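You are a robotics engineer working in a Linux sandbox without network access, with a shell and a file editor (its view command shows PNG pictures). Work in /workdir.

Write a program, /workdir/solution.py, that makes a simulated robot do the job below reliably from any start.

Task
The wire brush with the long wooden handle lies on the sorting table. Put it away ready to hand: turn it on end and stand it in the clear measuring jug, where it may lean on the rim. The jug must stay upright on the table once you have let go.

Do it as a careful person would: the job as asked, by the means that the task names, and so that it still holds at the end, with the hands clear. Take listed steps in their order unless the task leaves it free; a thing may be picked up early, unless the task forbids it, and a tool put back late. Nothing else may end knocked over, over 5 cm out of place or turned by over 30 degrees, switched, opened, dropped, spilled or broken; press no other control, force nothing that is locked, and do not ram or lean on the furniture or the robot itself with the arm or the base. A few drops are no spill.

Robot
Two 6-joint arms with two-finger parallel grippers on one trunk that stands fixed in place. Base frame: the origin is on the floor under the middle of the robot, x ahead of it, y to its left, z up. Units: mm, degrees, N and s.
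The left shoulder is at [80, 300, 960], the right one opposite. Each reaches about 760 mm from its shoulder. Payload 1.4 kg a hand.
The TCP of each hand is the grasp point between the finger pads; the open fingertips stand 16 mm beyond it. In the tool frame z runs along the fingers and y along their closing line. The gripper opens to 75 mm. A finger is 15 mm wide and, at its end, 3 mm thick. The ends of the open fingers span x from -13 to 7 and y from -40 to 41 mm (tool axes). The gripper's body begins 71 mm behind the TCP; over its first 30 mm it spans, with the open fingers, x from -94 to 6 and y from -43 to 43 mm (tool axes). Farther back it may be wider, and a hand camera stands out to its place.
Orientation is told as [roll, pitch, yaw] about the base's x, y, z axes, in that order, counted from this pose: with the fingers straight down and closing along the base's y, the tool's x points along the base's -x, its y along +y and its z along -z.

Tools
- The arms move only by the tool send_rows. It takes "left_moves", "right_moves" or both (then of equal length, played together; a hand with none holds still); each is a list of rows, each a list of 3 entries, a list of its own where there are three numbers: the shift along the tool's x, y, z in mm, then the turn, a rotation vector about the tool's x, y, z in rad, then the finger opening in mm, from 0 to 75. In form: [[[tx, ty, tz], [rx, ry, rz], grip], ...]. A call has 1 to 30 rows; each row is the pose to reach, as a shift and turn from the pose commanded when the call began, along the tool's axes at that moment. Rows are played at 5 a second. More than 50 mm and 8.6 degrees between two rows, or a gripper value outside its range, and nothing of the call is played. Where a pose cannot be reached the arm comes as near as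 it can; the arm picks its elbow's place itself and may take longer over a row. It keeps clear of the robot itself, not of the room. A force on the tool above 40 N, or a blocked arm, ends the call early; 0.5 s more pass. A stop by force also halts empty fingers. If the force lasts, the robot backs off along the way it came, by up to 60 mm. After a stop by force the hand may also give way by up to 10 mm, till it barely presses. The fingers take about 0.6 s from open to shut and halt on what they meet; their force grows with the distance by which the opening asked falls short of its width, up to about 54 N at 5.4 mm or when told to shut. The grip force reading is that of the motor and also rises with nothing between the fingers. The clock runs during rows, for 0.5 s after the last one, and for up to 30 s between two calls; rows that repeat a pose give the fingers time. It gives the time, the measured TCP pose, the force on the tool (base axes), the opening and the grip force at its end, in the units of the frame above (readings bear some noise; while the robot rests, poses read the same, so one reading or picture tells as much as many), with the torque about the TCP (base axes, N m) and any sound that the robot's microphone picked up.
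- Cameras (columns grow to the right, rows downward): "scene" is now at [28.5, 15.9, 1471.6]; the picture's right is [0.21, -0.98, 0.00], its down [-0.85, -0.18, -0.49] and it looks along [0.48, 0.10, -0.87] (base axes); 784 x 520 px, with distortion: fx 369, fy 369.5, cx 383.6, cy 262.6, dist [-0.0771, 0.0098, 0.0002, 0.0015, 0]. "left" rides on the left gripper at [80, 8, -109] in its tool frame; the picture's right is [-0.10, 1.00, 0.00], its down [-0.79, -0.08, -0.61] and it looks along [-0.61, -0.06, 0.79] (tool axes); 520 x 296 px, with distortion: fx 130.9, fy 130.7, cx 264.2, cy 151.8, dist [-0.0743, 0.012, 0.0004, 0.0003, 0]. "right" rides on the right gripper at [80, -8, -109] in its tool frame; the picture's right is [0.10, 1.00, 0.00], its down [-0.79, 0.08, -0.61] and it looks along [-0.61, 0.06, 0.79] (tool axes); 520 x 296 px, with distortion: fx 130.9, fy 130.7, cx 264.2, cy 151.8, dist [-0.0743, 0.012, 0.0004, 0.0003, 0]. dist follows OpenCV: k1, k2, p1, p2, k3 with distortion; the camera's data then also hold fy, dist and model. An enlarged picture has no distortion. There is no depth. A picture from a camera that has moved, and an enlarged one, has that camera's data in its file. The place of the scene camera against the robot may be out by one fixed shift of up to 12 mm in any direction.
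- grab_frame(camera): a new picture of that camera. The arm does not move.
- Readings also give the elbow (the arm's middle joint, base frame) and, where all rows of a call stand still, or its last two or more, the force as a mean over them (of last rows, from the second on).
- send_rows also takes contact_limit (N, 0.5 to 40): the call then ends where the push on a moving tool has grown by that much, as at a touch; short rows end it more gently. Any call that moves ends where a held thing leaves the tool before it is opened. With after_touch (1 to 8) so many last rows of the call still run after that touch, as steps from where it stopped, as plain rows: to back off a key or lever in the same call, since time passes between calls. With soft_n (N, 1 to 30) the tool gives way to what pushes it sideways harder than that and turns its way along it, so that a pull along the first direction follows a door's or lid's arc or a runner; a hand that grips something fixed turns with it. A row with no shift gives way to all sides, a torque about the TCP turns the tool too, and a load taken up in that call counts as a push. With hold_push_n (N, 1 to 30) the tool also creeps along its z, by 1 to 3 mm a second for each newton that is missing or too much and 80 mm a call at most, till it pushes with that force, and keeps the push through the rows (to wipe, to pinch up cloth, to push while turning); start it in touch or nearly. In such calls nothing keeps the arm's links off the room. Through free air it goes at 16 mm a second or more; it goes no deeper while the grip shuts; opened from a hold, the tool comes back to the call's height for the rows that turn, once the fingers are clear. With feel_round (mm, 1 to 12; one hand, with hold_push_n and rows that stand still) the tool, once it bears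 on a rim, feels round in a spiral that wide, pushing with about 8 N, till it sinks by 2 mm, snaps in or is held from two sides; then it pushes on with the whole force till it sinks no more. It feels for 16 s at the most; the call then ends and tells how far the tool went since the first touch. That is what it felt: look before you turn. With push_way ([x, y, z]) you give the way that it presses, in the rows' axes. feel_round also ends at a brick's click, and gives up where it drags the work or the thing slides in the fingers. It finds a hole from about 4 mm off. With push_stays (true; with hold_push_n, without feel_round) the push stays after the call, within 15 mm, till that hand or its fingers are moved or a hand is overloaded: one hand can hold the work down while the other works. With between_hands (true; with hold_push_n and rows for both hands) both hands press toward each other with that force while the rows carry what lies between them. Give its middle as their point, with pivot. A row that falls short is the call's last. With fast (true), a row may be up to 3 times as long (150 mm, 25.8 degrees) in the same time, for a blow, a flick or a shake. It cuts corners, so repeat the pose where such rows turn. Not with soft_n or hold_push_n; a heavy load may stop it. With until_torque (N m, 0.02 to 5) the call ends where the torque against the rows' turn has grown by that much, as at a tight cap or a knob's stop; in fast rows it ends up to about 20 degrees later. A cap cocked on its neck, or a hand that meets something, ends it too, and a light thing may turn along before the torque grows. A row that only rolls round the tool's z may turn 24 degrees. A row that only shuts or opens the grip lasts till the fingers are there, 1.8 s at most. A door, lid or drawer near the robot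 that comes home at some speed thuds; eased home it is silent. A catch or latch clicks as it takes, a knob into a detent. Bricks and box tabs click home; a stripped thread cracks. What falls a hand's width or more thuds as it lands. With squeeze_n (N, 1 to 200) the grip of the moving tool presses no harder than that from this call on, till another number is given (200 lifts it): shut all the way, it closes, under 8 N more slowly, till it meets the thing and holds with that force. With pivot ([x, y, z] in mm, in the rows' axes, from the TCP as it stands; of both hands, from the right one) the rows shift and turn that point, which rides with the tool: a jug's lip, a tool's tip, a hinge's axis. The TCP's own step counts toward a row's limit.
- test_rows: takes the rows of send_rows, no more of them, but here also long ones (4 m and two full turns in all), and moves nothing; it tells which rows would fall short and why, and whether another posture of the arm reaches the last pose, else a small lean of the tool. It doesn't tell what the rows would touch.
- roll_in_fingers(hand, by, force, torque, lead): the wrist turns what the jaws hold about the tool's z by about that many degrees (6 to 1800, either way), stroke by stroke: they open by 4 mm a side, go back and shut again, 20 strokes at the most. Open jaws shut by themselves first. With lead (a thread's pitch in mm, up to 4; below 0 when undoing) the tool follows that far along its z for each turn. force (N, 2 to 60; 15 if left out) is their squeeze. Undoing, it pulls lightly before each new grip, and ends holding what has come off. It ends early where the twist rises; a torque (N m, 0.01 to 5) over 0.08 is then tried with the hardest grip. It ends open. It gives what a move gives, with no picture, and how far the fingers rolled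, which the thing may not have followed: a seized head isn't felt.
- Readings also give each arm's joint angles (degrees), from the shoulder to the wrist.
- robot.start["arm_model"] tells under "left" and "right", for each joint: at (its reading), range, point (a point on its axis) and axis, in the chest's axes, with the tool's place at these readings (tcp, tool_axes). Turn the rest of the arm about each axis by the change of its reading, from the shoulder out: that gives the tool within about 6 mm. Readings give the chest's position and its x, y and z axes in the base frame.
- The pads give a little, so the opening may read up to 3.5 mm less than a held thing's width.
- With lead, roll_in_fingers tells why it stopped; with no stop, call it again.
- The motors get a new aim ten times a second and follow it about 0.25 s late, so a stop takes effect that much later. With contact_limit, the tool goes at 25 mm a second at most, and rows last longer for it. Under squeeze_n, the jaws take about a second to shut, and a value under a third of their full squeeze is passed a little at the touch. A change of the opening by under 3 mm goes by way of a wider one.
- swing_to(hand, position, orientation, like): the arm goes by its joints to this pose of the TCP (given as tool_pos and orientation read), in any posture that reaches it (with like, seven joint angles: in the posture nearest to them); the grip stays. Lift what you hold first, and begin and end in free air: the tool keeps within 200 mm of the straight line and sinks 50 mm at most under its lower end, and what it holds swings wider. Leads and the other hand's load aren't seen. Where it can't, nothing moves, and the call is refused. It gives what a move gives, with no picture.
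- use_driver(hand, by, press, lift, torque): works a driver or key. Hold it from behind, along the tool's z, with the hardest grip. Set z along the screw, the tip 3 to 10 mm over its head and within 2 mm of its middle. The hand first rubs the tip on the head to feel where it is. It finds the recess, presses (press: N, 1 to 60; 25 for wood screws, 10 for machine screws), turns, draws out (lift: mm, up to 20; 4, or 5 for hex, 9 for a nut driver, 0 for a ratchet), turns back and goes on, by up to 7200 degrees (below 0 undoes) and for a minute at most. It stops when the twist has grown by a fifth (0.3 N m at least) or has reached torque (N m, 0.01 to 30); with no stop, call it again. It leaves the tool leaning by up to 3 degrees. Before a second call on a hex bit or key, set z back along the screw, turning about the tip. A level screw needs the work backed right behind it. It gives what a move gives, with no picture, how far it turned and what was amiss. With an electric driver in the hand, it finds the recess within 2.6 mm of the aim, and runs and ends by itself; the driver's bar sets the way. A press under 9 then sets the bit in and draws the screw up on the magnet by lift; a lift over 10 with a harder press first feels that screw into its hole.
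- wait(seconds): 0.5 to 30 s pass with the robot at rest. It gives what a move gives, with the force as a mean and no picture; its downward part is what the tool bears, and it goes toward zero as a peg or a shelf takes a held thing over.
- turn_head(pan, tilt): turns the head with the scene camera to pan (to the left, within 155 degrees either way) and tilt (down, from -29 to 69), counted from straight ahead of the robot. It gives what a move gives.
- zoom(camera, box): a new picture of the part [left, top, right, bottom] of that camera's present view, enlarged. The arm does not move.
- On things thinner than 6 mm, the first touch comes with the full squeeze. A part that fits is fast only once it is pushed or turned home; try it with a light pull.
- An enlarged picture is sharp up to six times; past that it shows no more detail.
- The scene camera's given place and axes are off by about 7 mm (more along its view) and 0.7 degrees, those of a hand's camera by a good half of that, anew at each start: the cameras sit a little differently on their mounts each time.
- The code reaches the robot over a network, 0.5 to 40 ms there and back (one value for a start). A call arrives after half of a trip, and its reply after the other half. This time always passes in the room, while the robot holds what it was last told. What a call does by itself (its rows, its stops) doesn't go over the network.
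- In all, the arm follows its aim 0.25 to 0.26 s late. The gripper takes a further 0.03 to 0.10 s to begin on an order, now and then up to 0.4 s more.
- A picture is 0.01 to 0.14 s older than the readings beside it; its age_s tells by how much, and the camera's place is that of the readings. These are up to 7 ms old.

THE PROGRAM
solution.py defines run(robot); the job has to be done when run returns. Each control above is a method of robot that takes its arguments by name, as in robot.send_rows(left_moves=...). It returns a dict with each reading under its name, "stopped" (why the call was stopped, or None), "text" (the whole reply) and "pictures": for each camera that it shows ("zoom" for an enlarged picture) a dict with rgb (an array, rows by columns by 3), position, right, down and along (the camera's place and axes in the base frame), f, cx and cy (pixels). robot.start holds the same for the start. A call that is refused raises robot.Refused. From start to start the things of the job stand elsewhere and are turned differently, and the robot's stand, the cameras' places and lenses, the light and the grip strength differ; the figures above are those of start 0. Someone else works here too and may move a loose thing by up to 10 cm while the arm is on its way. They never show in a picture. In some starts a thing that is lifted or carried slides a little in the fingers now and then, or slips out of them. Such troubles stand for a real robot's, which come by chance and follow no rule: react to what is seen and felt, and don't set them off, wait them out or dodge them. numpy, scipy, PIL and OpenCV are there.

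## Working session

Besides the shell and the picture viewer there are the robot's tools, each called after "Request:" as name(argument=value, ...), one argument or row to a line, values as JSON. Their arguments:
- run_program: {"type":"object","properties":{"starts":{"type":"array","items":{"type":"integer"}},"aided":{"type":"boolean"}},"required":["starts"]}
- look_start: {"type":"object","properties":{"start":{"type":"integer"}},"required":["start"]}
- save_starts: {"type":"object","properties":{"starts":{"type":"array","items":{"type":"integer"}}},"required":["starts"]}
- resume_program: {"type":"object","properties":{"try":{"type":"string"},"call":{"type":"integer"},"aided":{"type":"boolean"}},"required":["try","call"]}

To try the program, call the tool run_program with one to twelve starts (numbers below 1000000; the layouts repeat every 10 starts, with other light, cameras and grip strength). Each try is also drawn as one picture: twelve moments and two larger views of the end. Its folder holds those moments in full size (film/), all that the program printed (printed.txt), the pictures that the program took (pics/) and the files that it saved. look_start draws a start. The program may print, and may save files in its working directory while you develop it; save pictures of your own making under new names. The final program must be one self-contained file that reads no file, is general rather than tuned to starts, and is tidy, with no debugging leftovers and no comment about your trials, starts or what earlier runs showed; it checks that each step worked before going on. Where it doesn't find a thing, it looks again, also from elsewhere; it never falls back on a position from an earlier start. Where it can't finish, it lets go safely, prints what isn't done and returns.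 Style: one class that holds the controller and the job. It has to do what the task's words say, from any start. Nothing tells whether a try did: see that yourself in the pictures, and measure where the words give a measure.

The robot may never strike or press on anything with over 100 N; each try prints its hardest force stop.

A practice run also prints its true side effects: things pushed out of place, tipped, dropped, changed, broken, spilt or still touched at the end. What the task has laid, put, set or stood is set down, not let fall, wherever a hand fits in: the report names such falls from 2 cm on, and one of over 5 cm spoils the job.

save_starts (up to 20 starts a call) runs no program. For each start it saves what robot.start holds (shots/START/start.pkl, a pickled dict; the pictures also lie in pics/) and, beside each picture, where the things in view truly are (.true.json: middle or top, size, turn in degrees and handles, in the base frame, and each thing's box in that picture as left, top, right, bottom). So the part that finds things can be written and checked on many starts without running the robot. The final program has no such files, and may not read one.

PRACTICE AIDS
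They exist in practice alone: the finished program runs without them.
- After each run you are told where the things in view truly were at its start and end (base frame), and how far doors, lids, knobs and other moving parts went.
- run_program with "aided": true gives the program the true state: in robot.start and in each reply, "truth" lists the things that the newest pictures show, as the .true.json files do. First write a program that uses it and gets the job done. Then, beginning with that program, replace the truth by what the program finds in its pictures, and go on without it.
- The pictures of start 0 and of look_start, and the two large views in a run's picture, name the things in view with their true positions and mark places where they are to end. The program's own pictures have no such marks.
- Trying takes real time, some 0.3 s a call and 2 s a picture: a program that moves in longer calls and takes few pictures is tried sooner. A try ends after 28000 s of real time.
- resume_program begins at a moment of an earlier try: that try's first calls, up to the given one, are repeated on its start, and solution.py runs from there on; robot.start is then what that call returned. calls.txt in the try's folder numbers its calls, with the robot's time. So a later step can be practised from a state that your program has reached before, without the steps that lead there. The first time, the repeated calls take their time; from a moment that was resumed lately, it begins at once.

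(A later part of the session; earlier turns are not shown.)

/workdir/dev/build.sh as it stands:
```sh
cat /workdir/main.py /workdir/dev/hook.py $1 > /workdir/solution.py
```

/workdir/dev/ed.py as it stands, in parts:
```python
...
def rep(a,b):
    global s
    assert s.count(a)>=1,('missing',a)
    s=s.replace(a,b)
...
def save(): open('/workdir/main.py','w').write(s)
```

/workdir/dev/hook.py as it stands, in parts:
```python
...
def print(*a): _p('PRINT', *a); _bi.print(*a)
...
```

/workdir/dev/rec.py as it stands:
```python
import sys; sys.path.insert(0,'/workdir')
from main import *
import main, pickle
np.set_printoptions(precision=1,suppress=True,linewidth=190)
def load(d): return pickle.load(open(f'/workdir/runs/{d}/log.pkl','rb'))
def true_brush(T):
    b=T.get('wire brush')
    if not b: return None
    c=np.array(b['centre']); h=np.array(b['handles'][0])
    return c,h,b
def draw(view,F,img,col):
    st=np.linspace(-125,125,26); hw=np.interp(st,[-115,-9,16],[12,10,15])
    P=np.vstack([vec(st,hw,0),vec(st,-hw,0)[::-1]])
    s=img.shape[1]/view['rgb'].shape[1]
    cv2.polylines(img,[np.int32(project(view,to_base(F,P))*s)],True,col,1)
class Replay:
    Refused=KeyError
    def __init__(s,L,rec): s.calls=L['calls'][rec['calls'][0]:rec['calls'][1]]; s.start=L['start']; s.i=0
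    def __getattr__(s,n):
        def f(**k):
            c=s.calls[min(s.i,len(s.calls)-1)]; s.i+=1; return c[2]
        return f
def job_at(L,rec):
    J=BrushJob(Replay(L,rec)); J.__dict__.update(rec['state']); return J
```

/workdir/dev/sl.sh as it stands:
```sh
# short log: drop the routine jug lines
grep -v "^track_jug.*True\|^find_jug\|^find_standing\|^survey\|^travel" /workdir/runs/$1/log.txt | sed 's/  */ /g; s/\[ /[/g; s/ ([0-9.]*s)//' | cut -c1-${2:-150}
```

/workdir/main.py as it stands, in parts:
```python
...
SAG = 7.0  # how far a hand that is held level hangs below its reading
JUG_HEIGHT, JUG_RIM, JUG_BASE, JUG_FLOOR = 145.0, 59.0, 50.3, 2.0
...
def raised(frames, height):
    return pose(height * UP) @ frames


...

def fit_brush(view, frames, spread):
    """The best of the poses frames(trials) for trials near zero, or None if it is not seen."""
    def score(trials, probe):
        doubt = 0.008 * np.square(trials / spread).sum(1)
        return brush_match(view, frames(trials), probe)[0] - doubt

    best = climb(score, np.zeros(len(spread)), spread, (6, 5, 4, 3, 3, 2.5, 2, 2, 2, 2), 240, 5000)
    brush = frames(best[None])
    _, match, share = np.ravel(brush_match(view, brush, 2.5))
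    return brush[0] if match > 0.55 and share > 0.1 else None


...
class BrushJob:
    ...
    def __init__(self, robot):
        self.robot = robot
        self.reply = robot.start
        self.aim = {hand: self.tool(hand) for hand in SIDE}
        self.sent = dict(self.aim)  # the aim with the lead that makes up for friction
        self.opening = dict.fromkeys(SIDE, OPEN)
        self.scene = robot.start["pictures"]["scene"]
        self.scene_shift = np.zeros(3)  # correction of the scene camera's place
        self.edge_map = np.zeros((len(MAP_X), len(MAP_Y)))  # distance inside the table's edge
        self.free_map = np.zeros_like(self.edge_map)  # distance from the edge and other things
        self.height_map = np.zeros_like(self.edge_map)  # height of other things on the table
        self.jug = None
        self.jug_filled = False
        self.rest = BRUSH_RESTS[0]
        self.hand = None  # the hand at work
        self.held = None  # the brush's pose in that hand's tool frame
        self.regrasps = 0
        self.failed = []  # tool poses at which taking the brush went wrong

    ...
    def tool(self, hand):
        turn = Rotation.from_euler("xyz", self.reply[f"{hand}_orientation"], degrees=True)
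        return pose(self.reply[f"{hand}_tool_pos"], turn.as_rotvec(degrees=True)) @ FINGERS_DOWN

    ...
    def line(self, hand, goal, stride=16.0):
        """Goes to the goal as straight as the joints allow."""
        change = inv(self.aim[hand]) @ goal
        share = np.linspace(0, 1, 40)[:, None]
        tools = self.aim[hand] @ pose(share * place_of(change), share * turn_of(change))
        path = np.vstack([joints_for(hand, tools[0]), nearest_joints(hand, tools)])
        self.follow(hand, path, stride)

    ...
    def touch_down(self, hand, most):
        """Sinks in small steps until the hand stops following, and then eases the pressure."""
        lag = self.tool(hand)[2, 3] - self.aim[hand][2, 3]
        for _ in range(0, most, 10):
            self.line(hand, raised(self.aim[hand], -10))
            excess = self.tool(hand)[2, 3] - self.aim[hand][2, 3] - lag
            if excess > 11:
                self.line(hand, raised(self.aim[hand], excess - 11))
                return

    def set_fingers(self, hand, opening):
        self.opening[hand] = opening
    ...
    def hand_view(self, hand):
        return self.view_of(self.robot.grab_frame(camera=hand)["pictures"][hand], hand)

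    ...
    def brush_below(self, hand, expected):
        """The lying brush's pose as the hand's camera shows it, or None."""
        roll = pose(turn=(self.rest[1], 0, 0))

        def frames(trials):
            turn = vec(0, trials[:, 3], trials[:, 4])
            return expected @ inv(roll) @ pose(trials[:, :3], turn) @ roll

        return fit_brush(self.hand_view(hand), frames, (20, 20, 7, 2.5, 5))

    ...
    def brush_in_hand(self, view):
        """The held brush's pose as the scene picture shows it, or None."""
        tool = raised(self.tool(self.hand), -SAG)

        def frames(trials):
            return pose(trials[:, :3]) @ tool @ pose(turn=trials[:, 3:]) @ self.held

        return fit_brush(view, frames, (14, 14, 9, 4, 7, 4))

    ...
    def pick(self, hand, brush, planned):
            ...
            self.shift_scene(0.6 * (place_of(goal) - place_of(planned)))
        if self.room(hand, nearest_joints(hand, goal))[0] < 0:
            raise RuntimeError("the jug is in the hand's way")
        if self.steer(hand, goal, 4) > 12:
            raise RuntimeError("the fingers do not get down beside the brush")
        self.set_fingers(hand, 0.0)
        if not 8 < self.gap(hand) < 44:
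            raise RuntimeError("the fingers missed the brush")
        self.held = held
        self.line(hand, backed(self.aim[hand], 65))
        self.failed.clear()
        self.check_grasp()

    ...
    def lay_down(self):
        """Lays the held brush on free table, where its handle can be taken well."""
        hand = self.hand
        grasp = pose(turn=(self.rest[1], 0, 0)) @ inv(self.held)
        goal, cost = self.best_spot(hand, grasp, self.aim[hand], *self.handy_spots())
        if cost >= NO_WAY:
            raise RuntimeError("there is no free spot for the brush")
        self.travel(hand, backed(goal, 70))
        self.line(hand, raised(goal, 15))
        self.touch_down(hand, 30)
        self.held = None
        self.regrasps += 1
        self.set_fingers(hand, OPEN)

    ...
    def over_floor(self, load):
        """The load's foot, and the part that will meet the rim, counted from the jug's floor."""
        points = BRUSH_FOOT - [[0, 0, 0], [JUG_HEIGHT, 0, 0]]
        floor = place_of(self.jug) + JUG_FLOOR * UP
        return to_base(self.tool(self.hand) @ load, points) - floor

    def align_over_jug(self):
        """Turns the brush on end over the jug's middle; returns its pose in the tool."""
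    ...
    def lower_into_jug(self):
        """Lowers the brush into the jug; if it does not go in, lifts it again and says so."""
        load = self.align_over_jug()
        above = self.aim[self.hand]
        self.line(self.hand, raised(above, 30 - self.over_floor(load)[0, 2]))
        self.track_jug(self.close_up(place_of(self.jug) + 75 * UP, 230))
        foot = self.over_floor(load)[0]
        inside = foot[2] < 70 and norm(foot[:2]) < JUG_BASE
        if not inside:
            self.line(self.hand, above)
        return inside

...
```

View /tmp/v.png

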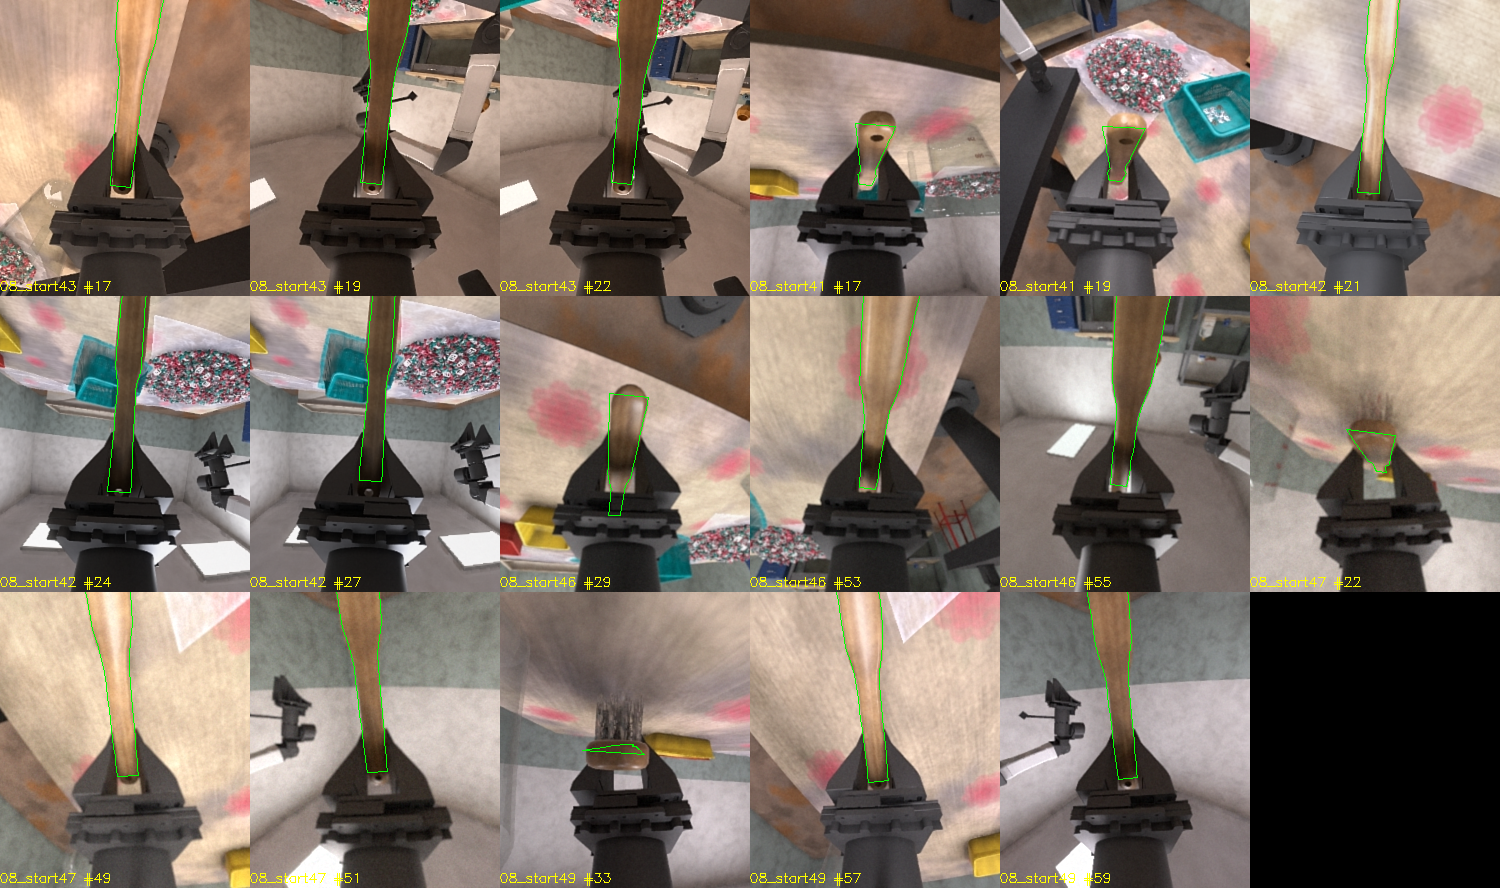

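```bash
cd /workdir/dev && cat ed.py && cat > t.py <<'E'
from ed import *
rep('''def fit_brush(view, frames, spread):''','''def fit_brush(view, frames, spread, leniency=0.0):''')
rep('''    return brush[0] if match > 0.55 and share > 0.1 else None''',
'''    glare = np.mean(view["rgb"].min(2) > 245)
    return brush[0] if match > 0.55 - min(leniency + 0.5 * glare, 0.2) and share > 0.1 else None''')
rep('''        return fit_brush(self.hand_view(hand), frames, (20, 20, 7, 2.5, 5))''',
'''        leniency = 0.04 * (len(self.failed) - 1)
        return fit_brush(self.hand_view(hand), frames, (20, 20, 7, 2.5, 5), leniency)''')
rep('''        """Sinks in small steps until the hand stops following, and then eases the pressure."""''',
'''        """Sinks in small steps; if the hand stops following, eases the pressure and says so."""''')
rep('''                self.line(hand, raised(self.aim[hand], excess - 11))
                return
''','''                self.line(hand, raised(self.aim[hand], excess - 11))
                return True
        return False
''')
rep('''        self.regrasps = 0
''','''        self.taken_at = None  # the tool's pose where it took the brush
        self.sag = SAG
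        self.regrasps = 0
''')
rep('''raised(self.tool(self.hand), -SAG)''','''raised(self.tool(self.hand), -self.sag)''')
rep('''        self.held = held
        self.line''','''        self.held, self.taken_at, self.sag = held, goal, SAG
        self.line''')
rep('''        """Lays the held brush on free table, where its handle can be taken well."""''',
'''        """Lays the held brush where its handle can be taken well, or else where it lay."""''')
rep('''            raise RuntimeError("there is no free spot for the brush")''','''            goal = self.taken_at''')
rep('''        load = self.align_over_jug()
        above = self.aim[self.hand]
        self.line(self.hand, raised(above, 30 - self.over_floor(load)[0, 2]))
''','''        hand, load = self.hand, self.align_over_jug()
        above = self.aim[hand]
        self.line(hand, raised(above, -25))
        if self.touch_down(hand, int(self.over_floor(load)[0, 2] - JUG_HEIGHT) + 40):
            self.sag += np.clip(self.over_floor(load)[0, 2] - JUG_HEIGHT, -20, 20)
        else:
            self.line(hand, raised(self.aim[hand], 30 - self.over_floor(load)[0, 2]))
''')
rep('''            self.line(self.hand, above)''','''            self.line(hand, above)''')
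save()
E
python t.py && cd .. && sh dev/build.sh && python -c "import main"
```

```text
s=open('/workdir/main.py').read()
def rep(a,b):
    global s
    assert s.count(a)>=1,('missing',a)
    s=s.replace(a,b)
def between(a,b,new):
    global s
    i=s.index(a); j=s.index(b,i); s=s[:i]+new+s[j:]
def save(): open('/workdir/main.py','w').write(s)
```

Request:
run_program(
  starts=[40,109,166,178,165,135,173,102],
  aided=true,
)

```text
start 40: the program ran to its end; ended at 145 s after 83 calls; force stops 0; side effects: none; picture: runs/013_start40/film.png
truly, at the start (base frame, mm): wire brush middle [711.0, -139.0, 740.0], turned -5.0 degrees; measuring jug middle [493.0, -4.0, 792.0], turned 86.0 degrees; buckle middle [419.0, 491.0, 744.0], turned -90.0 degrees; buckle middle [490.0, 486.0, 745.0], turned 72.0 degrees; buckle middle [383.0, 525.0, 751.0], turned -37.0 degrees; buckle middle [447.0, 525.0, 754.0], turned -46.0 degrees; buckle middle [323.0, 531.0, 740.0], turned -49.0 degrees; buckle middle [529.0, 524.0, 745.0], turned 98.0 degrees; buckle middle [355.0, 566.0, 762.0], turned 111.0 degrees; buckle middle [570.0, 494.0, 739.0], turned 106.0 degrees; buckle middle [492.0, 553.0, 752.0], turned 17.0 degrees; buckle middle [419.0, 613.0, 775.0], turned 80.0 degrees; buckle middle [598.0, 528.0, 745.0], turned 173.0 degrees; buckle middle [548.0, 570.0, 746.0], turned 158.0 degrees; buckle middle [322.0, 604.0, 757.0], turned 17.0 degrees; buckle middle [472.0, 609.0, 769.0], turned -75.0 degrees
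truly, at the end (base frame, mm): wire brush middle [504.0, 20.0, 852.0], turned -102.0 degrees; measuring jug middle [493.0, -4.0, 792.0], turned 86.0 degrees; buckle middle [355.0, 566.0, 762.0], turned 111.0 degrees; buckle middle [323.0, 531.0, 740.0], turned -49.0 degrees; buckle middle [383.0, 525.0, 751.0], turned -37.0 degrees; buckle middle [322.0, 604.0, 757.0], turned 17.0 degrees; buckle middle [362.0, 620.0, 773.0], turned 43.0 degrees; buckle middle [419.0, 491.0, 744.0], turned -90.0 degrees; buckle middle [322.0, 649.0, 767.0], turned -32.0 degrees; buckle middle [419.0, 613.0, 775.0], turned 80.0 degrees; buckle middle [382.0, 661.0, 784.0], turned 6.0 degrees; buckle middle [447.0, 525.0, 754.0], turned -46.0 degrees; buckle middle [332.0, 691.0, 791.0], turned -129.0 degrees; buckle middle [249.0, 641.0, 746.0], turned -134.0 degrees; buckle middle [422.0, 583.0, 746.0], turned 57.0 degrees; buckle middle [401.0, 624.0, 750.0], turned 126.0 degrees
Setback: the brush is no longer where it was.
Done: the brush stands in the upright jug.

start 109: the program ran to its end; ended at 117 s after 70 calls; force stops 0; side effects: none; picture: runs/013_start109/film.png
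truly, at the start (base frame, mm): wire brush middle [646.0, -1.0, 740.0], turned 150.0 degrees; measuring jug middle [511.0, -87.0, 792.0], turned -71.0 degrees; buckle middle [384.0, 527.0, 744.0], turned -90.0 degrees; buckle middle [455.0, 521.0, 745.0], turned 72.0 degrees; buckle middle [411.0, 560.0, 754.0], turned -46.0 degrees; buckle middle [348.0, 560.0, 751.0], turned -37.0 degrees; buckle middle [534.0, 529.0, 739.0], turned 106.0 degrees; buckle middle [494.0, 559.0, 745.0], turned 98.0 degrees; buckle middle [456.0, 588.0, 752.0], turned 17.0 degrees; buckle middle [287.0, 566.0, 740.0], turned -49.0 degrees; buckle middle [320.0, 601.0, 762.0], turned 111.0 degrees; buckle middle [562.0, 563.0, 745.0], turned 173.0 degrees; buckle middle [512.0, 605.0, 746.0], turned 158.0 degrees; buckle middle [437.0, 644.0, 769.0], turned -75.0 degrees; buckle middle [383.0, 648.0, 775.0], turned 80.0 degrees; buckle middle [317.0, 626.0, 736.0], turned 53.0 degrees
truly, at the end (base frame, mm): wire brush middle [514.0, -81.0, 856.0], turned 129.0 degrees; measuring jug middle [511.0, -87.0, 792.0], turned -71.0 degrees; buckle middle [350.0, 556.0, 747.0], turned -42.0 degrees; buckle middle [315.0, 603.0, 756.0], turned 112.0 degrees; buckle middle [287.0, 566.0, 738.0], turned -49.0 degrees; buckle middle [389.0, 527.0, 738.0], turned -90.0 degrees; buckle middle [411.0, 560.0, 752.0], turned -47.0 degrees; buckle middle [286.0, 641.0, 755.0], turned 21.0 degrees; buckle middle [325.0, 653.0, 761.0], turned 51.0 degrees; buckle middle [384.0, 643.0, 769.0], turned 83.0 degrees; buckle middle [289.0, 683.0, 763.0], turned -29.0 degrees; buckle middle [454.0, 523.0, 739.0], turned 62.0 degrees; buckle middle [348.0, 700.0, 774.0], turned 11.0 degrees; buckle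 middle [456.0, 586.0, 748.0], turned 27.0 degrees; buckle middle [438.0, 647.0, 764.0], turned -77.0 degrees; buckle middle [213.0, 676.0, 742.0], turned -136.0 degrees
Done: the brush stands in the upright jug.

start 166: the program ran to its end; ended at 163 s after 94 calls; force stops 0; side effects: none; picture: runs/013_start166/film.png
truly, at the start (base frame, mm): wire brush middle [571.0, -167.0, 740.0], turned -162.0 degrees; measuring jug middle [564.0, 152.0, 792.0], turned 42.0 degrees
truly, at the end (base frame, mm): wire brush middle [565.0, 143.0, 856.0], turned 172.0 degrees; measuring jug middle [564.0, 152.0, 792.0], turned 42.0 degrees
Setback: the brush is no longer where it was.
Setback: the brush slipped out of the fingers.
Setback: the brush slipped out of the fingers.
Done: the brush stands in the upright jug.

start 178: the program ran to its end; ended at 71 s after 43 calls; force stops 0; side effects: none; picture: runs/013_start178/film.png
truly, at the start (base frame, mm): wire brush middle [536.0, -183.0, 740.0], turned 92.0 degrees; measuring jug middle [525.0, 168.0, 792.0], turned -142.0 degrees
truly, at the end (base frame, mm): wire brush middle [511.0, 152.0, 851.0], turned 52.0 degrees; measuring jug middle [525.0, 168.0, 792.0], turned -142.0 degrees
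Done: the brush stands in the upright jug.

start 165: the program ran to its end; ended at 71 s after 48 calls; force stops 0; side effects: none; picture: runs/013_start165/film.png
truly, at the start (base frame, mm): wire brush middle [660.0, -163.0, 740.0], turned -2.0 degrees; measuring jug middle [432.0, 10.0, 792.0], turned 161.0 degrees; buckle middle [419.0, 491.0, 744.0], turned -90.0 degrees; buckle middle [490.0, 486.0, 745.0], turned 72.0 degrees; buckle middle [383.0, 525.0, 751.0], turned -37.0 degrees; buckle middle [447.0, 525.0, 754.0], turned -46.0 degrees; buckle middle [323.0, 531.0, 740.0], turned -49.0 degrees; buckle middle [529.0, 524.0, 745.0], turned 98.0 degrees; buckle middle [570.0, 494.0, 739.0], turned 106.0 degrees; buckle middle [355.0, 566.0, 762.0], turned 111.0 degrees; buckle middle [492.0, 553.0, 752.0], turned 17.0 degrees; buckle middle [598.0, 528.0, 745.0], turned 173.0 degrees; buckle middle [419.0, 613.0, 775.0], turned 80.0 degrees; buckle middle [548.0, 570.0, 746.0], turned 158.0 degrees; buckle middle [322.0, 604.0, 757.0], turned 17.0 degrees; buckle middle [472.0, 609.0, 769.0], turned -75.0 degrees
truly, at the end (base frame, mm): wire brush middle [441.0, 16.0, 856.0], turned -78.0 degrees; measuring jug middle [432.0, 10.0, 792.0], turned 161.0 degrees; buckle middle [355.0, 566.0, 762.0], turned 111.0 degrees; buckle middle [323.0, 531.0, 740.0], turned -49.0 degrees; buckle middle [383.0, 525.0, 751.0], turned -37.0 degrees; buckle middle [322.0, 604.0, 757.0], turned 17.0 degrees; buckle middle [362.0, 620.0, 773.0], turned 43.0 degrees; buckle middle [419.0, 491.0, 744.0], turned -90.0 degrees; buckle middle [419.0, 613.0, 775.0], turned 80.0 degrees; buckle middle [322.0, 649.0, 767.0], turned -32.0 degrees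; buckle middle [447.0, 525.0, 754.0], turned -46.0 degrees; buckle middle [382.0, 661.0, 784.0], turned 6.0 degrees; buckle middle [332.0, 691.0, 791.0], turned -129.0 degrees; buckle middle [249.0, 641.0, 746.0], turned -134.0 degrees; buckle middle [401.0, 624.0, 750.0], turned 126.0 degrees; buckle middle [286.0, 692.0, 772.0], turned 179.0 degrees
Done: the brush stands in the upright jug.

start 135: the program ran to its end; ended at 68 s after 43 calls; force stops 0; side effects: none; picture: runs/013_start135/film.png
truly, at the start (base frame, mm): wire brush middle [660.0, -163.0, 740.0], turned -2.0 degrees; measuring jug middle [432.0, 10.0, 792.0], turned 161.0 degrees; buckle middle [419.0, 491.0, 744.0], turned -90.0 degrees; buckle middle [490.0, 486.0, 745.0], turned 72.0 degrees; buckle middle [383.0, 525.0, 751.0], turned -37.0 degrees; buckle middle [447.0, 525.0, 754.0], turned -46.0 degrees; buckle middle [323.0, 531.0, 740.0], turned -49.0 degrees; buckle middle [529.0, 524.0, 745.0], turned 98.0 degrees; buckle middle [355.0, 566.0, 762.0], turned 111.0 degrees; buckle middle [570.0, 494.0, 739.0], turned 106.0 degrees; buckle middle [492.0, 553.0, 752.0], turned 17.0 degrees; buckle middle [598.0, 528.0, 745.0], turned 173.0 degrees; buckle middle [419.0, 613.0, 775.0], turned 80.0 degrees; buckle middle [548.0, 570.0, 746.0], turned 158.0 degrees; buckle middle [322.0, 604.0, 757.0], turned 17.0 degrees; buckle middle [472.0, 609.0, 769.0], turned -75.0 degrees
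truly, at the end (base frame, mm): wire brush middle [454.0, 18.0, 856.0], turned -80.0 degrees; measuring jug middle [432.0, 10.0, 792.0], turned 161.0 degrees; buckle middle [355.0, 566.0, 762.0], turned 111.0 degrees; buckle middle [323.0, 531.0, 740.0], turned -49.0 degrees; buckle middle [383.0, 525.0, 751.0], turned -37.0 degrees; buckle middle [322.0, 604.0, 757.0], turned 17.0 degrees; buckle middle [362.0, 620.0, 773.0], turned 43.0 degrees; buckle middle [419.0, 491.0, 744.0], turned -90.0 degrees; buckle middle [419.0, 613.0, 775.0], turned 80.0 degrees; buckle middle [322.0, 649.0, 767.0], turned -32.0 degrees; buckle middle [447.0, 525.0, 754.0], turned -46.0 degrees; buckle middle [382.0, 661.0, 784.0], turned 6.0 degrees; buckle middle [332.0, 691.0, 791.0], turned -129.0 degrees; buckle middle [249.0, 641.0, 746.0], turned -134.0 degrees; buckle middle [401.0, 624.0, 750.0], turned 126.0 degrees; buckle middle [286.0, 692.0, 772.0], turned 179.0 degrees
Done: the brush stands in the upright jug.

start 173: the program ran to its end; ended at 107 s after 65 calls; force stops 0; side effects: none; picture: runs/013_start173/film.png
truly, at the start (base frame, mm): wire brush middle [471.0, -171.0, 740.0], turned -41.0 degrees; measuring jug middle [348.0, 105.0, 792.0], turned 114.0 degrees; buckle middle [419.0, 486.0, 745.0], turned 72.0 degrees; buckle middle [348.0, 491.0, 744.0], turned -90.0 degrees; buckle middle [376.0, 525.0, 754.0], turned -46.0 degrees; buckle middle [499.0, 494.0, 739.0], turned 106.0 degrees; buckle middle [458.0, 524.0, 745.0], turned 98.0 degrees; buckle middle [313.0, 525.0, 751.0], turned -37.0 degrees; buckle middle [421.0, 553.0, 752.0], turned 17.0 degrees; buckle middle [527.0, 528.0, 745.0], turned 173.0 degrees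; buckle middle [252.0, 531.0, 740.0], turned -49.0 degrees; buckle middle [477.0, 570.0, 746.0], turned 158.0 degrees; buckle middle [284.0, 566.0, 762.0], turned 111.0 degrees; buckle middle [401.0, 609.0, 769.0], turned -75.0 degrees; buckle middle [458.0, 598.0, 755.0], turned -111.0 degrees; buckle middle [348.0, 613.0, 775.0], turned 80.0 degrees
truly, at the end (base frame, mm): wire brush middle [344.0, 96.0, 856.0], turned -109.0 degrees; measuring jug middle [348.0, 105.0, 792.0], turned 114.0 degrees; buckle middle [284.0, 566.0, 762.0], turned 111.0 degrees; buckle middle [313.0, 525.0, 751.0], turned -37.0 degrees; buckle middle [291.0, 620.0, 773.0], turned 43.0 degrees; buckle middle [348.0, 491.0, 744.0], turned -90.0 degrees; buckle middle [348.0, 613.0, 775.0], turned 80.0 degrees; buckle middle [376.0, 525.0, 754.0], turned -46.0 degrees; buckle middle [252.0, 531.0, 740.0], turned -49.0 degrees; buckle middle [251.0, 604.0, 757.0], turned 17.0 degrees; buckle middle [311.0, 661.0, 784.0], turned 6.0 degrees; buckle middle [351.0, 583.0, 746.0], turned 57.0 degrees; buckle middle [401.0, 609.0, 769.0], turned -75.0 degrees; buckle middle [282.0, 591.0, 736.0], turned 53.0 degrees; buckle middle [252.0, 649.0, 767.0], turned -32.0 degrees; buckle middle [330.0, 624.0, 750.0], turned 126.0 degrees
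Setback: the brush slipped out of the fingers.
Done: the brush stands in the upright jug.

start 102: the program ran to its end; ended at 126 s after 79 calls; force stops 0; side effects: none; picture: runs/013_start102/film.png
truly, at the start (base frame, mm): wire brush middle [613.0, -255.0, 740.0], turned 58.0 degrees; measuring jug middle [372.0, -33.0, 792.0], turned -167.0 degrees; buckle middle [419.0, 421.0, 744.0], turned -90.0 degrees; buckle middle [383.0, 454.0, 751.0], turned -37.0 degrees; buckle middle [490.0, 415.0, 745.0], turned 72.0 degrees; buckle middle [447.0, 454.0, 754.0], turned -46.0 degrees; buckle middle [323.0, 460.0, 740.0], turned -49.0 degrees; buckle middle [355.0, 495.0, 762.0], turned 111.0 degrees; buckle middle [492.0, 482.0, 752.0], turned 17.0 degrees; buckle middle [529.0, 453.0, 745.0], turned 98.0 degrees; buckle middle [422.0, 512.0, 746.0], turned 57.0 degrees; buckle middle [570.0, 423.0, 739.0], turned 106.0 degrees; buckle middle [419.0, 542.0, 775.0], turned 80.0 degrees; buckle middle [322.0, 534.0, 757.0], turned 17.0 degrees; buckle middle [362.0, 549.0, 773.0], turned 43.0 degrees; buckle middle [472.0, 538.0, 769.0], turned -75.0 degrees
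truly, at the end (base frame, mm): wire brush middle [378.0, -26.0, 856.0], turned 103.0 degrees; measuring jug middle [372.0, -33.0, 792.0], turned -167.0 degrees; buckle middle [362.0, 549.0, 773.0], turned 43.0 degrees; buckle middle [332.0, 620.0, 791.0], turned -129.0 degrees; buckle middle [355.0, 495.0, 762.0], turned 111.0 degrees; buckle middle [322.0, 534.0, 757.0], turned 17.0 degrees; buckle middle [322.0, 578.0, 767.0], turned -32.0 degrees; buckle middle [382.0, 590.0, 784.0], turned 6.0 degrees; buckle middle [286.0, 621.0, 772.0], turned 179.0 degrees; buckle middle [419.0, 542.0, 775.0], turned 80.0 degrees; buckle middle [323.0, 460.0, 740.0], turned -49.0 degrees; buckle middle [249.0, 570.0, 746.0], turned -134.0 degrees; buckle middle [383.0, 454.0, 751.0], turned -37.0 degrees; buckle middle [350.0, 665.0, 800.0], turned 155.0 degrees; buckle middle [401.0, 553.0, 750.0], turned 126.0 degrees; buckle middle [431.0, 615.0, 790.0], turned -70.0 degrees
Setback: the brush is no longer where it was.
Setback: the brush slipped out of the fingers.
Done: the brush stands in the upright jug.
```

View /workdir/runs/013_start109/film.png

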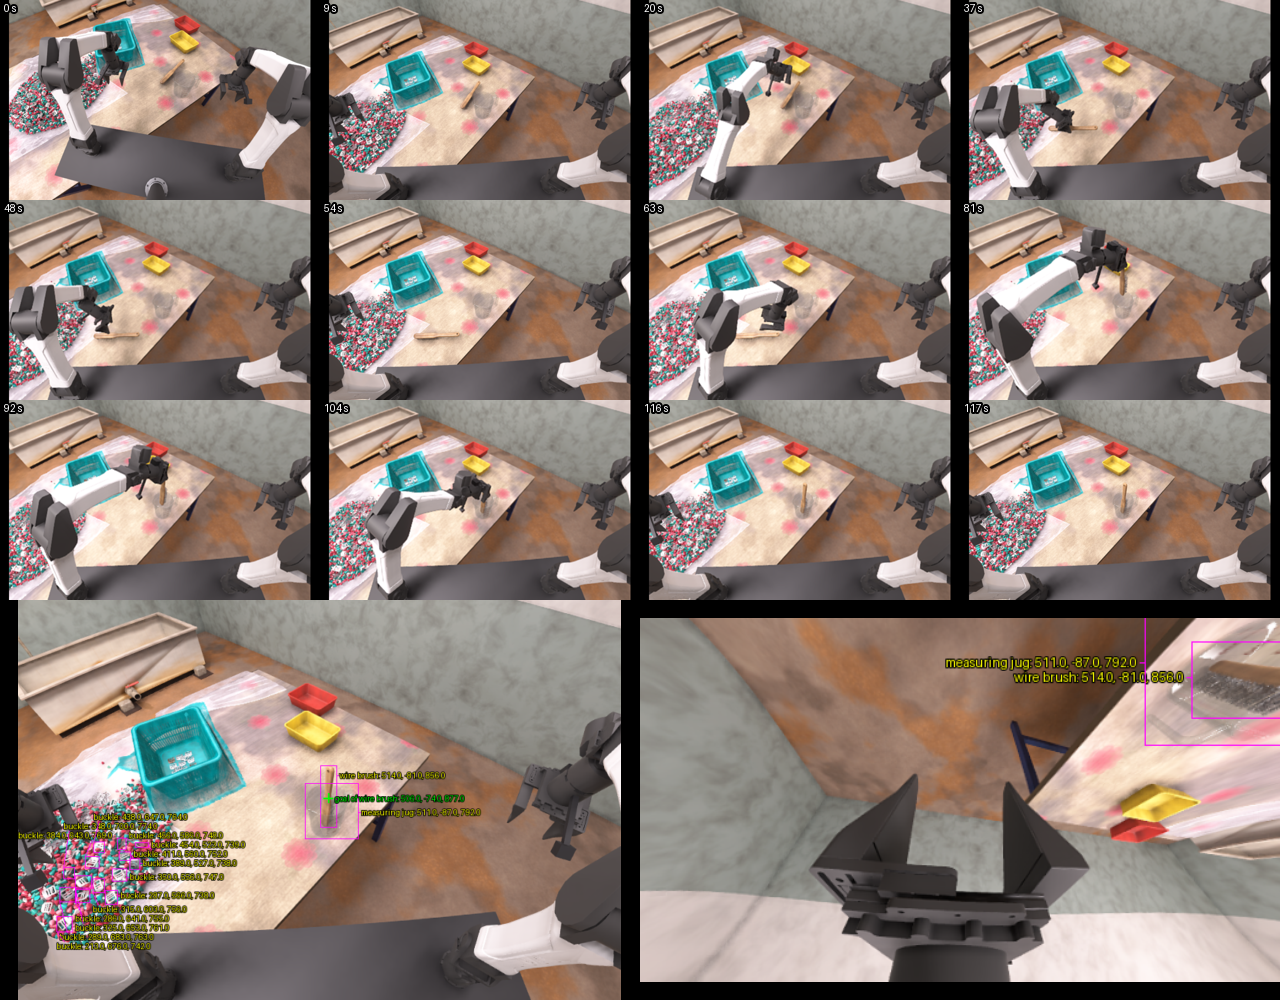

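```bash
cd /workdir && ls runs/013_start109 runs/013_start109/pics | head -30; sh dev/sl.sh 013_start109 150 | head -48
```

```text
runs/013_start109:
calls.txt
film
film.png
log.pkl
log.txt
pics
printed.txt
solution.py

runs/013_start109/pics:
000_left.json
000_left.png
000_right.json
000_right.png
000_scene.json
000_scene.png
005_scene.json
005_scene.png
006_zoom.json
006_zoom.png
007_zoom.json
007_zoom.png
010_left.json
010_left.png
012_zoom.json
012_zoom.png
014_left.json
014_left.png
015_zoom.json
 #1 t4.0 l n13 [289 478 1028] F[0 -1 -2] g72.0 
 #2 t8.0 r n13 [288 -480 1029] F[3 -2 2] g72.0 
find_lying_brush #6 [661. -1.8] 150 err c [15. -0.8 0. ] h [16.1 -0.4 0. ] (33.0, 0.0) [0.88, 0.65, 0.64, 0.58]
choose_grasp #6 left at [40. 1.2 -5.9] z [-6.4 1.6 -7.5] x [7.7 1.3 -6.3] serves False q [-22.9 74.4 46.5 19.5 -13.5 -2.5] room [29.8 21.3]
pick
 #7 t20.4 l n27 [620 32 901] F[-11 5 -1] g72.0 
brush_below #8 err c [25.9 -23.9 0.2] h [25.7 -26.1 -1.3] [(0.8, 0.84, 0.89)]
 #9 t22.0 l n3 [617 23 895] F[5 -2 2] g72.0 
 #11 t24.6 l n8 [634 14 803] F[-1 0 1] g72.0 
brush_below #12 err c [15.3 -15.3 -0.7] h [15.2 -16.4 0.9] [(0.78, 0.82, 0.91)]
 #14 t26.8 l n6 [624 3 749] F[-6 4 3] g72.0 
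 #15 t28.6 l n4 [626 2 747] F[0 1 3] g29.2 BRUSH [646 -1 741] y149 t4 z720 
 #16 t30.5 l n7 [622 18 788] F[0 0 -2] g29.2 BRUSH [639 11 779] y149 t5 z750 
brush_in_fingers #17 [24.9 4.6 -7.5] turn [-0.2 2.4 0.5] was [40. 1.2 -5.9] err c [7.6 -1.5 3.9] h [7.2 -0.9 8.9] (0.76, 0.82, 0.5)
lay_down
 #18 t36.7 l n18 [359 236 811] F[6 0 -2] g29.2 BRUSH [361 216 809] y88 t7 z781 
 #19 t38.5 l n6 [346 236 758] F[0 0 0] g29.2 BRUSH [348 216 757] y88 t6 z730 
 #20 t39.7 l n3 [346 236 748] F[0 0 0] g29.2 BRUSH [348 216 747] y88 t6 z719 
 #21 t40.8 l n3 [345 235 742] F[-2 0 3] g29.2 BRUSH [348 216 741] y88 t6 z714 
 #22 t42.0 l n3 [347 231 741] F[-2 1 9] g29.2 BRUSH [349 212 741] y89 t6 z718 
 #23 t43.1 l n3 [346 231 741] F[1 0 3] g29.2 
 #24 t45.3 l n4 [335 231 746] F[0 1 3] g72.2 BRUSH [349 212 740] y89 t0 z719 
 #25 t47.6 l n9 [365 234 832] F[0 0 -2] g72.4 
 #26 t53.5 l n22 [292 479 1030] F[0 -1 0] g72.4 
find_lying_brush #31 [351.7 213.5] 90 err c [2.7 1.5 0. ] h [4. 1.5 0. ] (33.0, 0.0) [0.85, 0.62, 0.61, 0.6]
choose_grasp #31 left at [-70. 0. -6.] z [3.4 0. -9.4] x [9.4 -0. 3.4] serves True q [-41.1 49.4 97.3 46.8 14.9 46.9] room [50.1 24.5]
pick
 #32 t63.4 l n23 [350 144 896] F[-1 2 1] g72.4 
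brush_below #33 err c [-4.8 -14.9 -3.9] h [-3.3 -15. -4.3] [(0.61, 0.61, 1.0)]
 #34 t64.8 l n3 [346 134 895] F[-2 3 0] g72.4 
 #36 t67.4 l n8 [348 133 804] F[-1 0 2] g72.4 
brush_below #37 err c [-4. -6.3 -0.9] h [-2.6 -6.4 -1.6] [(0.72, 0.78, 0.82)]
 #39 t69.6 l n6 [344 134 746] F[0 0 1] g72.4 
 #40 t71.3 l n4 [343 137 745] F[1 -2 0] g20.3 BRUSH [350 214 740] y90 t1 z719 
 #41 t73.3 l n7 [344 133 806] F[1 0 -2] g20.3 BRUSH [351 211 798] y90 t0 z777 
brush_in_fingers #42 [-73.8 2.2 1.2] turn [0.4 -3.8 0. ] was [-70. -0. -6.] err c [-4.9 -2.9 -2. ] h [-3.4 -3.5 -7.2] (0.72, 0.77, 0.41)
stand_in_jug
 #43 t80.6 l n25 [503 -61 1121] F[3 -1 0] g20.3 BRUSH [512 -68 1038] y-49 t91 z905 
brush_in_fingers #44 [-76.4 2.2 3.7] turn [1.3 1.3 -0. ] was [-73.8 2.2 1.2] err c [1.2 -5.2 7. ] h [3.3 -6.1 7.2] (0.78, 0.92, 0.41)
brush_in_hand #45 err c [8.1 -0.3 1.3] h [5.8 1. 0.7] [(0.89, 0.94, 0.66)] nominal err c [1.2 -5.2 7. ] h [3.3 -6.1 7.2]
 #46 t83.0 l n4 [500 -68 1129] F[-4 4 -5] g20.3 BRUSH [504 -71 1047] y147 t87 z913 
brush_in_fingers #47 [-72.3 1.9 4.8] turn [0.7 -3.3 0.1] was [-76.4 2.2 3.7] err c [-1. -3.5 8.6] h [4.8 -8.3 9.6] (0.78, 0.9, 0.41)
brush_in_hand #48 err c [3.9 -7.7 -1.3] h [1.1 -5.8 -1.1] [(0.9, 0.93, 0.7)] nominal err c [-1. -3.5 8.6] h [4.8 -8.3 9.6]
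 #49 t85.4 l n4 [501 -69 1102] F[6 -4 2] g20.3 BRUSH [505 -71 1018] y147 t86 z884 
 #50 t86.5 l n3 [500 -68 1093] F[4 -3 0] g20.3 BRUSH [504 -71 1009] y147 t86 z875 
 #51 t87.7 l n3 [499 -69 1083] F[6 -3 1] g20.3 BRUSH [503 -71 999] y146 t86 z865 
 #52 t88.8 l n3 [499 -68 1074] F[5 -3 0] g20.3 BRUSH [503 -71 990] y147 t86 z856 
 #53 t90.0 l n3 [499 -68 1064] F[5 -2 1] g20.3 BRUSH [503 -70 981] y146 t86 z847 
```

```bash
cd /workdir && for s in 166 173 102; do echo == $s; sh dev/sl.sh 013_start$s 165 | grep -B7 -A0 "slipped" | grep -v "^brush_below"; sh dev/sl.sh 013_start$s 165 | grep "find_lying\|choose"; done; grep -h "^brush_in_hand" runs/013_*/log.txt | sed 's/  */ /g; s/ h \[[^]]*\]//g' | cut -c1-120
```

```text
== 166
 #26 t45.8 r n6 [613 -113 748] F[-3 0 2] g72.0 
 #27 t47.5 r n4 [612 -113 744] F[-1 0 0] g29.5 BRUSH [649 -106 740] y-161 t0 z720 
 #28 t49.5 r n7 [606 -116 795] F[4 0 -3] g29.5 BRUSH [641 -108 783] y-161 t3 z757 
brush_in_fingers #29 [39.7 0.7 -4.1] turn [-0.2 -0.3 -0. ] was [40. 0. -6.] err c [2.4 6.2 2.6] h [1.2 8.4 2.9] (0.85, 0.9, 0.64)
lay_down
 #30 t55.1 r n17 [558 -310 808] F[8 -1 -2] g29.5 BRUSH [559 -275 800] y-92 t1 z778 
 #31 t57.6 r n6 [565 -309 770] F[0 0 1] g0.0 BRUSH [553 -265 734] y-104 t83 z717 {'stopped': 'stopped in row 6 (right hand): the held thing left the tool; the comman
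PRINT Setback: the brush slipped out of the fingers.
--
 #41 t78.0 r n3 [560 -220 880] F[0 -1 0] g72.4 
 #43 t80.7 r n8 [560 -219 797] F[-3 0 2] g72.4 
 #46 t82.8 r n6 [555 -208 738] F[0 -1 1] g72.4 
 #47 t84.5 r n4 [555 -208 736] F[-5 0 2] g13.3 BRUSH [552 -265 734] y-105 t85 z718 
 #48 t86.8 r n7 [549 -209 792] F[0 0 0] g0.0 BRUSH [544 -265 734] y-104 t83 z717 {'stopped': 'stopped in row 7 (right hand): the held thing left the tool; the comman
PRINT Setback: the brush slipped out of the fingers.
find_lying_brush #6 [582.1 -168. ] -162 err c [11.1 -1. 0. ] h [11.4 -1.5 0. ] (33.0, 0.0) [0.91, 0.58, 0.58, 0.54]
choose_grasp #6 right at [40. 0. -6.] z [-1.7 0. -9.8] x [9.8 -0. -1.7] serves False q [14. 65.6 56.2 48.3 0.7 -4. ] room [193.5 25.6]
find_lying_brush #18 [660.4 -102.3] -161 err c [13.4 0.7 0. ] h [13.3 0.5 0. ] (33.0, 0.0) [0.83, 0.52, 0.48, 0.47]
choose_grasp #18 right at [40. 0. -6.] z [-5. 0. -8.7] x [8.7 -0. -5. ] serves False q [18.1 70.2 50.2 29.6 0.4 -0.8] room [147.4 27.6]
find_lying_brush #38 [556.9 -268.9] -102 err c [16.6 -6.7 -0.4] h [14.3 -5.7 -1. ] (15.0, 84.0) [0.94, 0.87, 0.78, 0.65]
choose_grasp #38 right at [-40. 0. 1.] z [-6.4 0. -7.7] x [7.7 -0. -6.4] serves False q [-0.2 62.4 69.3 38.2 38.9 -74.1] room [278.5 17.8]
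find_lying_brush #55 [548.4 -265.9] -103 err c [17. -3.9 -0.4] h [15.9 -4. -1. ] (15.0, 84.0) [0.94, 0.92, 0.87, 0.77]
choose_grasp #55 right at [-55. 0. 1.] z [-1.4 0. -9.9] x [9.9 -0. -1.4] serves True q [12. 70.8 48.2 57.6 7.2 -64.4] room [214.4 14.5]
== 173
 #9 t20.6 r n3 [421 -137 896] F[7 4 0] g72.1 
 #11 t23.3 r n8 [421 -139 803] F[0 0 2] g72.1 
 #14 t25.5 r n6 [417 -134 746] F[0 0 2] g72.1 
 #15 t27.2 r n4 [417 -133 746] F[1 0 1] g21.3 BRUSH [469 -174 740] y-41 t1 z720 
 #16 t29.1 r n7 [415 -133 808] F[0 0 -1] g0.0 BRUSH [463 -169 740] y-40 t0 z719 
PRINT Setback: the brush slipped out of the fingers.
find_lying_brush #6 [482.2 -179.9] -42 err c [11.2 -8.9 0. ] h [11.8 -8. 0. ] (33.0, 0.0) [0.91, 0.6, 0.55, 0.5]
choose_grasp #6 right at [-70. 0. -6.] z [1.7 0. -9.8] x [9.8 -0. 1.7] serves True q [34.2 42.9 105.3 29.5 -9.7 -103.9] room [46.9 24.6]
find_lying_brush #23 [473.6 -178.1] -41 err c [10.6 -9.1 0. ] h [11.8 -8.7 0. ] (33.0, 0.0) [0.9, 0.59, 0.54, 0.47]
choose_grasp #23 right at [-70. 0. -6.] z [1.7 0. -9.8] x [9.8 -0. 1.7] serves True q [35. 41.3 108.3 27.8 -9.7 -104.6] room [46.2 24.6]
== 102
 #26 t43.5 r n6 [527 -230 744] F[-2 0 2] g72.1 
 #27 t45.2 r n4 [529 -230 745] F[0 0 1] g19.6 BRUSH [573 -185 740] y51 t0 z720 
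 #28 t47.2 r n7 [519 -232 797] F[-1 0 -4] g19.6 BRUSH [563 -187 789] y51 t3 z763 
brush_in_fingers #29 [-62.3 -0.2 -11.8] turn [-1.2 1.5 0. ] was [-70. 0. -6.] err c [-0.3 -0.1 3.8] h [-4.3 3.7 6.3] (0.75, 0.96, 0.11)
stand_in_jug
 #30 t51.6 r n27 [558 -119 912] F[1 0 2] g0.0 BRUSH [543 -93 738] y46 t178 z715 {'stopped': 'stopped in row 12 (right hand): the held thing left the tool; the comman
PRINT Setback: the brush slipped out of the fingers.
find_lying_brush #6 [617. -261.3] 59 err c [4. -6.3 0. ] h [4.3 -6.1 0. ] (33.0, 0.0) [0.94, 0.87, 0.77, 0.63]
choose_grasp #6 right at [-70. 0. -6.] z [5. 0. -8.7] x [8.7 -0. 5. ] serves True q [-15.2 62.1 75.9 32.9 28.7 108.6] room [245.3 24.6]
find_lying_brush #18 [577.5 -189.9] 51 err c [4.5 -3.9 0. ] h [4.1 -4.3 0. ] (33.0, 0.0) [0.94, 0.86, 0.77, 0.64]
choose_grasp #18 right at [-70. 0. -6.] z [6.4 0. -7.7] x [-7.7 0. -6.4] serves True q [-0.2 46.4 100.9 5.2 30.3 -44.1] room [135.4 28.8]
find_lying_brush #36 [546.8 -100.3] 46 err c [3.8 -7.3 2. ] h [3.6 -6.5 1. ] (7.0, 180.0) [0.96, 0.83, 0.71, 0.55]
choose_grasp #36 right at [-70. 0. 9.] z [6.4 0. -7.7] x [-7.7 0. -6.4] serves True q [14.2 43.5 112.7 -11.8 19.6 -25.1] room [40.7 17.8]
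brush_in_hand #53 (0.2s) err c [ 8.7 10.3 -3.1] [(1.05, 0.91, 0.91)] nominal err c [ 1.1 5.1 -3.3]
brush_in_hand #56 (0.2s) err c [ 3.8 7.7 -9.7] [(1.04, 0.9, 0.86)] nominal err c [ 2.8 6.4 -8.1]
brush_in_hand #45 (0.2s) err c [ 8.1 -0.3 1.3] [(0.89, 0.94, 0.66)] nominal err c [ 1.2 -5.2 7. ]
brush_in_hand #48 (0.2s) err c [ 3.9 -7.7 -1.3] [(0.9, 0.93, 0.7)] nominal err c [-1. -3.5 8.6]
brush_in_hand #20 (0.2s) err c [-0.9 2.5 8.3] [(1.06, 0.96, 0.75)] nominal err c [-6.2 5.8 11.9]
brush_in_hand #21 (0.2s) err c [14.7 1.2 1.6] [(1.04, 0.94, 0.73)] nominal err c [-0.5 10.9 4.6]
brush_in_hand #24 (0.2s) err c [9.9 6.8 2.4] [(1.07, 0.96, 0.77)] nominal err c [-0.9 11.6 2.3]
brush_in_hand #69 (0.2s) err c [ 7. 16.7 10. ] [(0.93, 0.97, 0.86)] nominal err c [ 7.3 4.7 14.7]
brush_in_hand #72 (0.2s) err c [7.2 7.7 9.6] [(0.94, 0.96, 0.84)] nominal err c [ 6.3 8. 21.7]
brush_in_hand #38 (0.2s) err c [ 29.6 4.2 -20.7] [(0.91, 0.83, 0.68)] nominal err c [ 17. -15.9 -18.8]
brush_in_hand #41 (0.2s) err c [ 27.8 -5.9 -27.3] [(0.89, 0.87, 0.64)] nominal err c [ 14.4 -16.1 -23.6]
brush_in_hand #21 (0.2s) err c [2.5 6.9 1.5] [(0.98, 0.91, 0.73)] nominal err c [-2.2 7.9 11.3]
brush_in_hand #56 (0.2s) err c [ 3.9 -12.3 -3.9] [(0.91, 0.93, 0.7)] nominal err c [-6.2 -3.2 5.2]
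brush_in_hand #59 (0.2s) err c [ 3. -1.2 -2.5] [(0.89, 0.93, 0.73)] nominal err c [ 3.5 -7.2 5.8]
```

```bash
cd /workdir/dev && cat > station.py <<'E'
from rec import *
import glob,os
for d in sorted(x for p in sys.argv[1:] for x in glob.glob(f'/workdir/runs/{p}*')):
    d=os.path.basename(d); L=load(d); out=[]
    for r in L['rec']:
        if r['name']=='brush_in_fingers' and r['out'] is not None:
            J=job_at(L,r); T=J.tool(J.hand); c,h,b=true_brush(r['truth'])
            g0=inv(J.held); g=inv(r['out'])@T
            if g0[0,3]>-30: continue
            ax=r['out'][:3,0]; true=(T[:3,3]-h)@ax-76
            out.append(f"{'J' if abs(ax[2])>.7 else '| L'+('h' if g0[0,0]>0 else 't')+str(int(round(np.degrees(np.arcsin(g0[0,2])))))+' plan %.0f'%g0[0,3]} est {g[0,3]:.0f} z{g[2,3]:.0f} true {true:.0f};")
    print(d,' '.join(out))
E
python -W ignore station.py 008 013
```

```text
008_start40 | Lt40 plan -40 est -20 z-12 true -17;
008_start41 | Lt30 plan -70 est -68 z-10 true -64; J est -63 z-11 true -67;
008_start42 | Lh30 plan -70 est -74 z2 true -79; J est -74 z5 true -91; J est -86 z5 true -89;
008_start43 | Lh10 plan -70 est -76 z-4 true -62; J est -81 z-2 true -61; J est -79 z0 true -59;
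008_start44 | Lh20 plan -70 est -76 z-2 true -69; J est -76 z-1 true -74; J est -75 z1 true -74;
008_start46 | Lh0 plan -55 est -45 z-3 true -57; J est -45 z1 true -57;
008_start47 | Lh10 plan -70 est -80 z-3 true -91; J est -82 z1 true -100;
008_start49 | Lh10 plan -70 est -68 z0 true -75; J est -71 z4 true -83;
013_start102 | Lt40 plan -70 est -62 z-12 true -63; | Lt40 plan -70 est -64 z-9 true -55; J est -65 z-14 true -62; J est -69 z-16 true -61;
013_start109 | Lh20 plan -70 est -74 z1 true -78; J est -76 z4 true -84; J est -72 z5 true -83;
013_start135 | Lt20 plan -85 est -84 z-8 true -88; J est -83 z-6 true -95;
013_start165 | Lt20 plan -85 est -84 z-8 true -84; J est -83 z-6 true -88; J est -85 z-5 true -87;
013_start166 | Lh-8 plan -55 est -56 z-1 true -71; J est -58 z-2 true -73; J est -58 z-2 true -81;
013_start173 | Lh10 plan -70 est -72 z-5 true -64; J est -73 z-4 true -58; J est -80 z-3 true -59;
013_start178 | Lh10 plan -55 est -60 z-0 true -55; J est -57 z3 true -70;
013_start40 | Lh20 plan -70 est -73 z-8 true -81; J est -77 z-6 true -82; J est -77 z-2 true -81;
```

```bash
cd /workdir && cp main.py dev/main_v2.py
```

```text
(no output)
```

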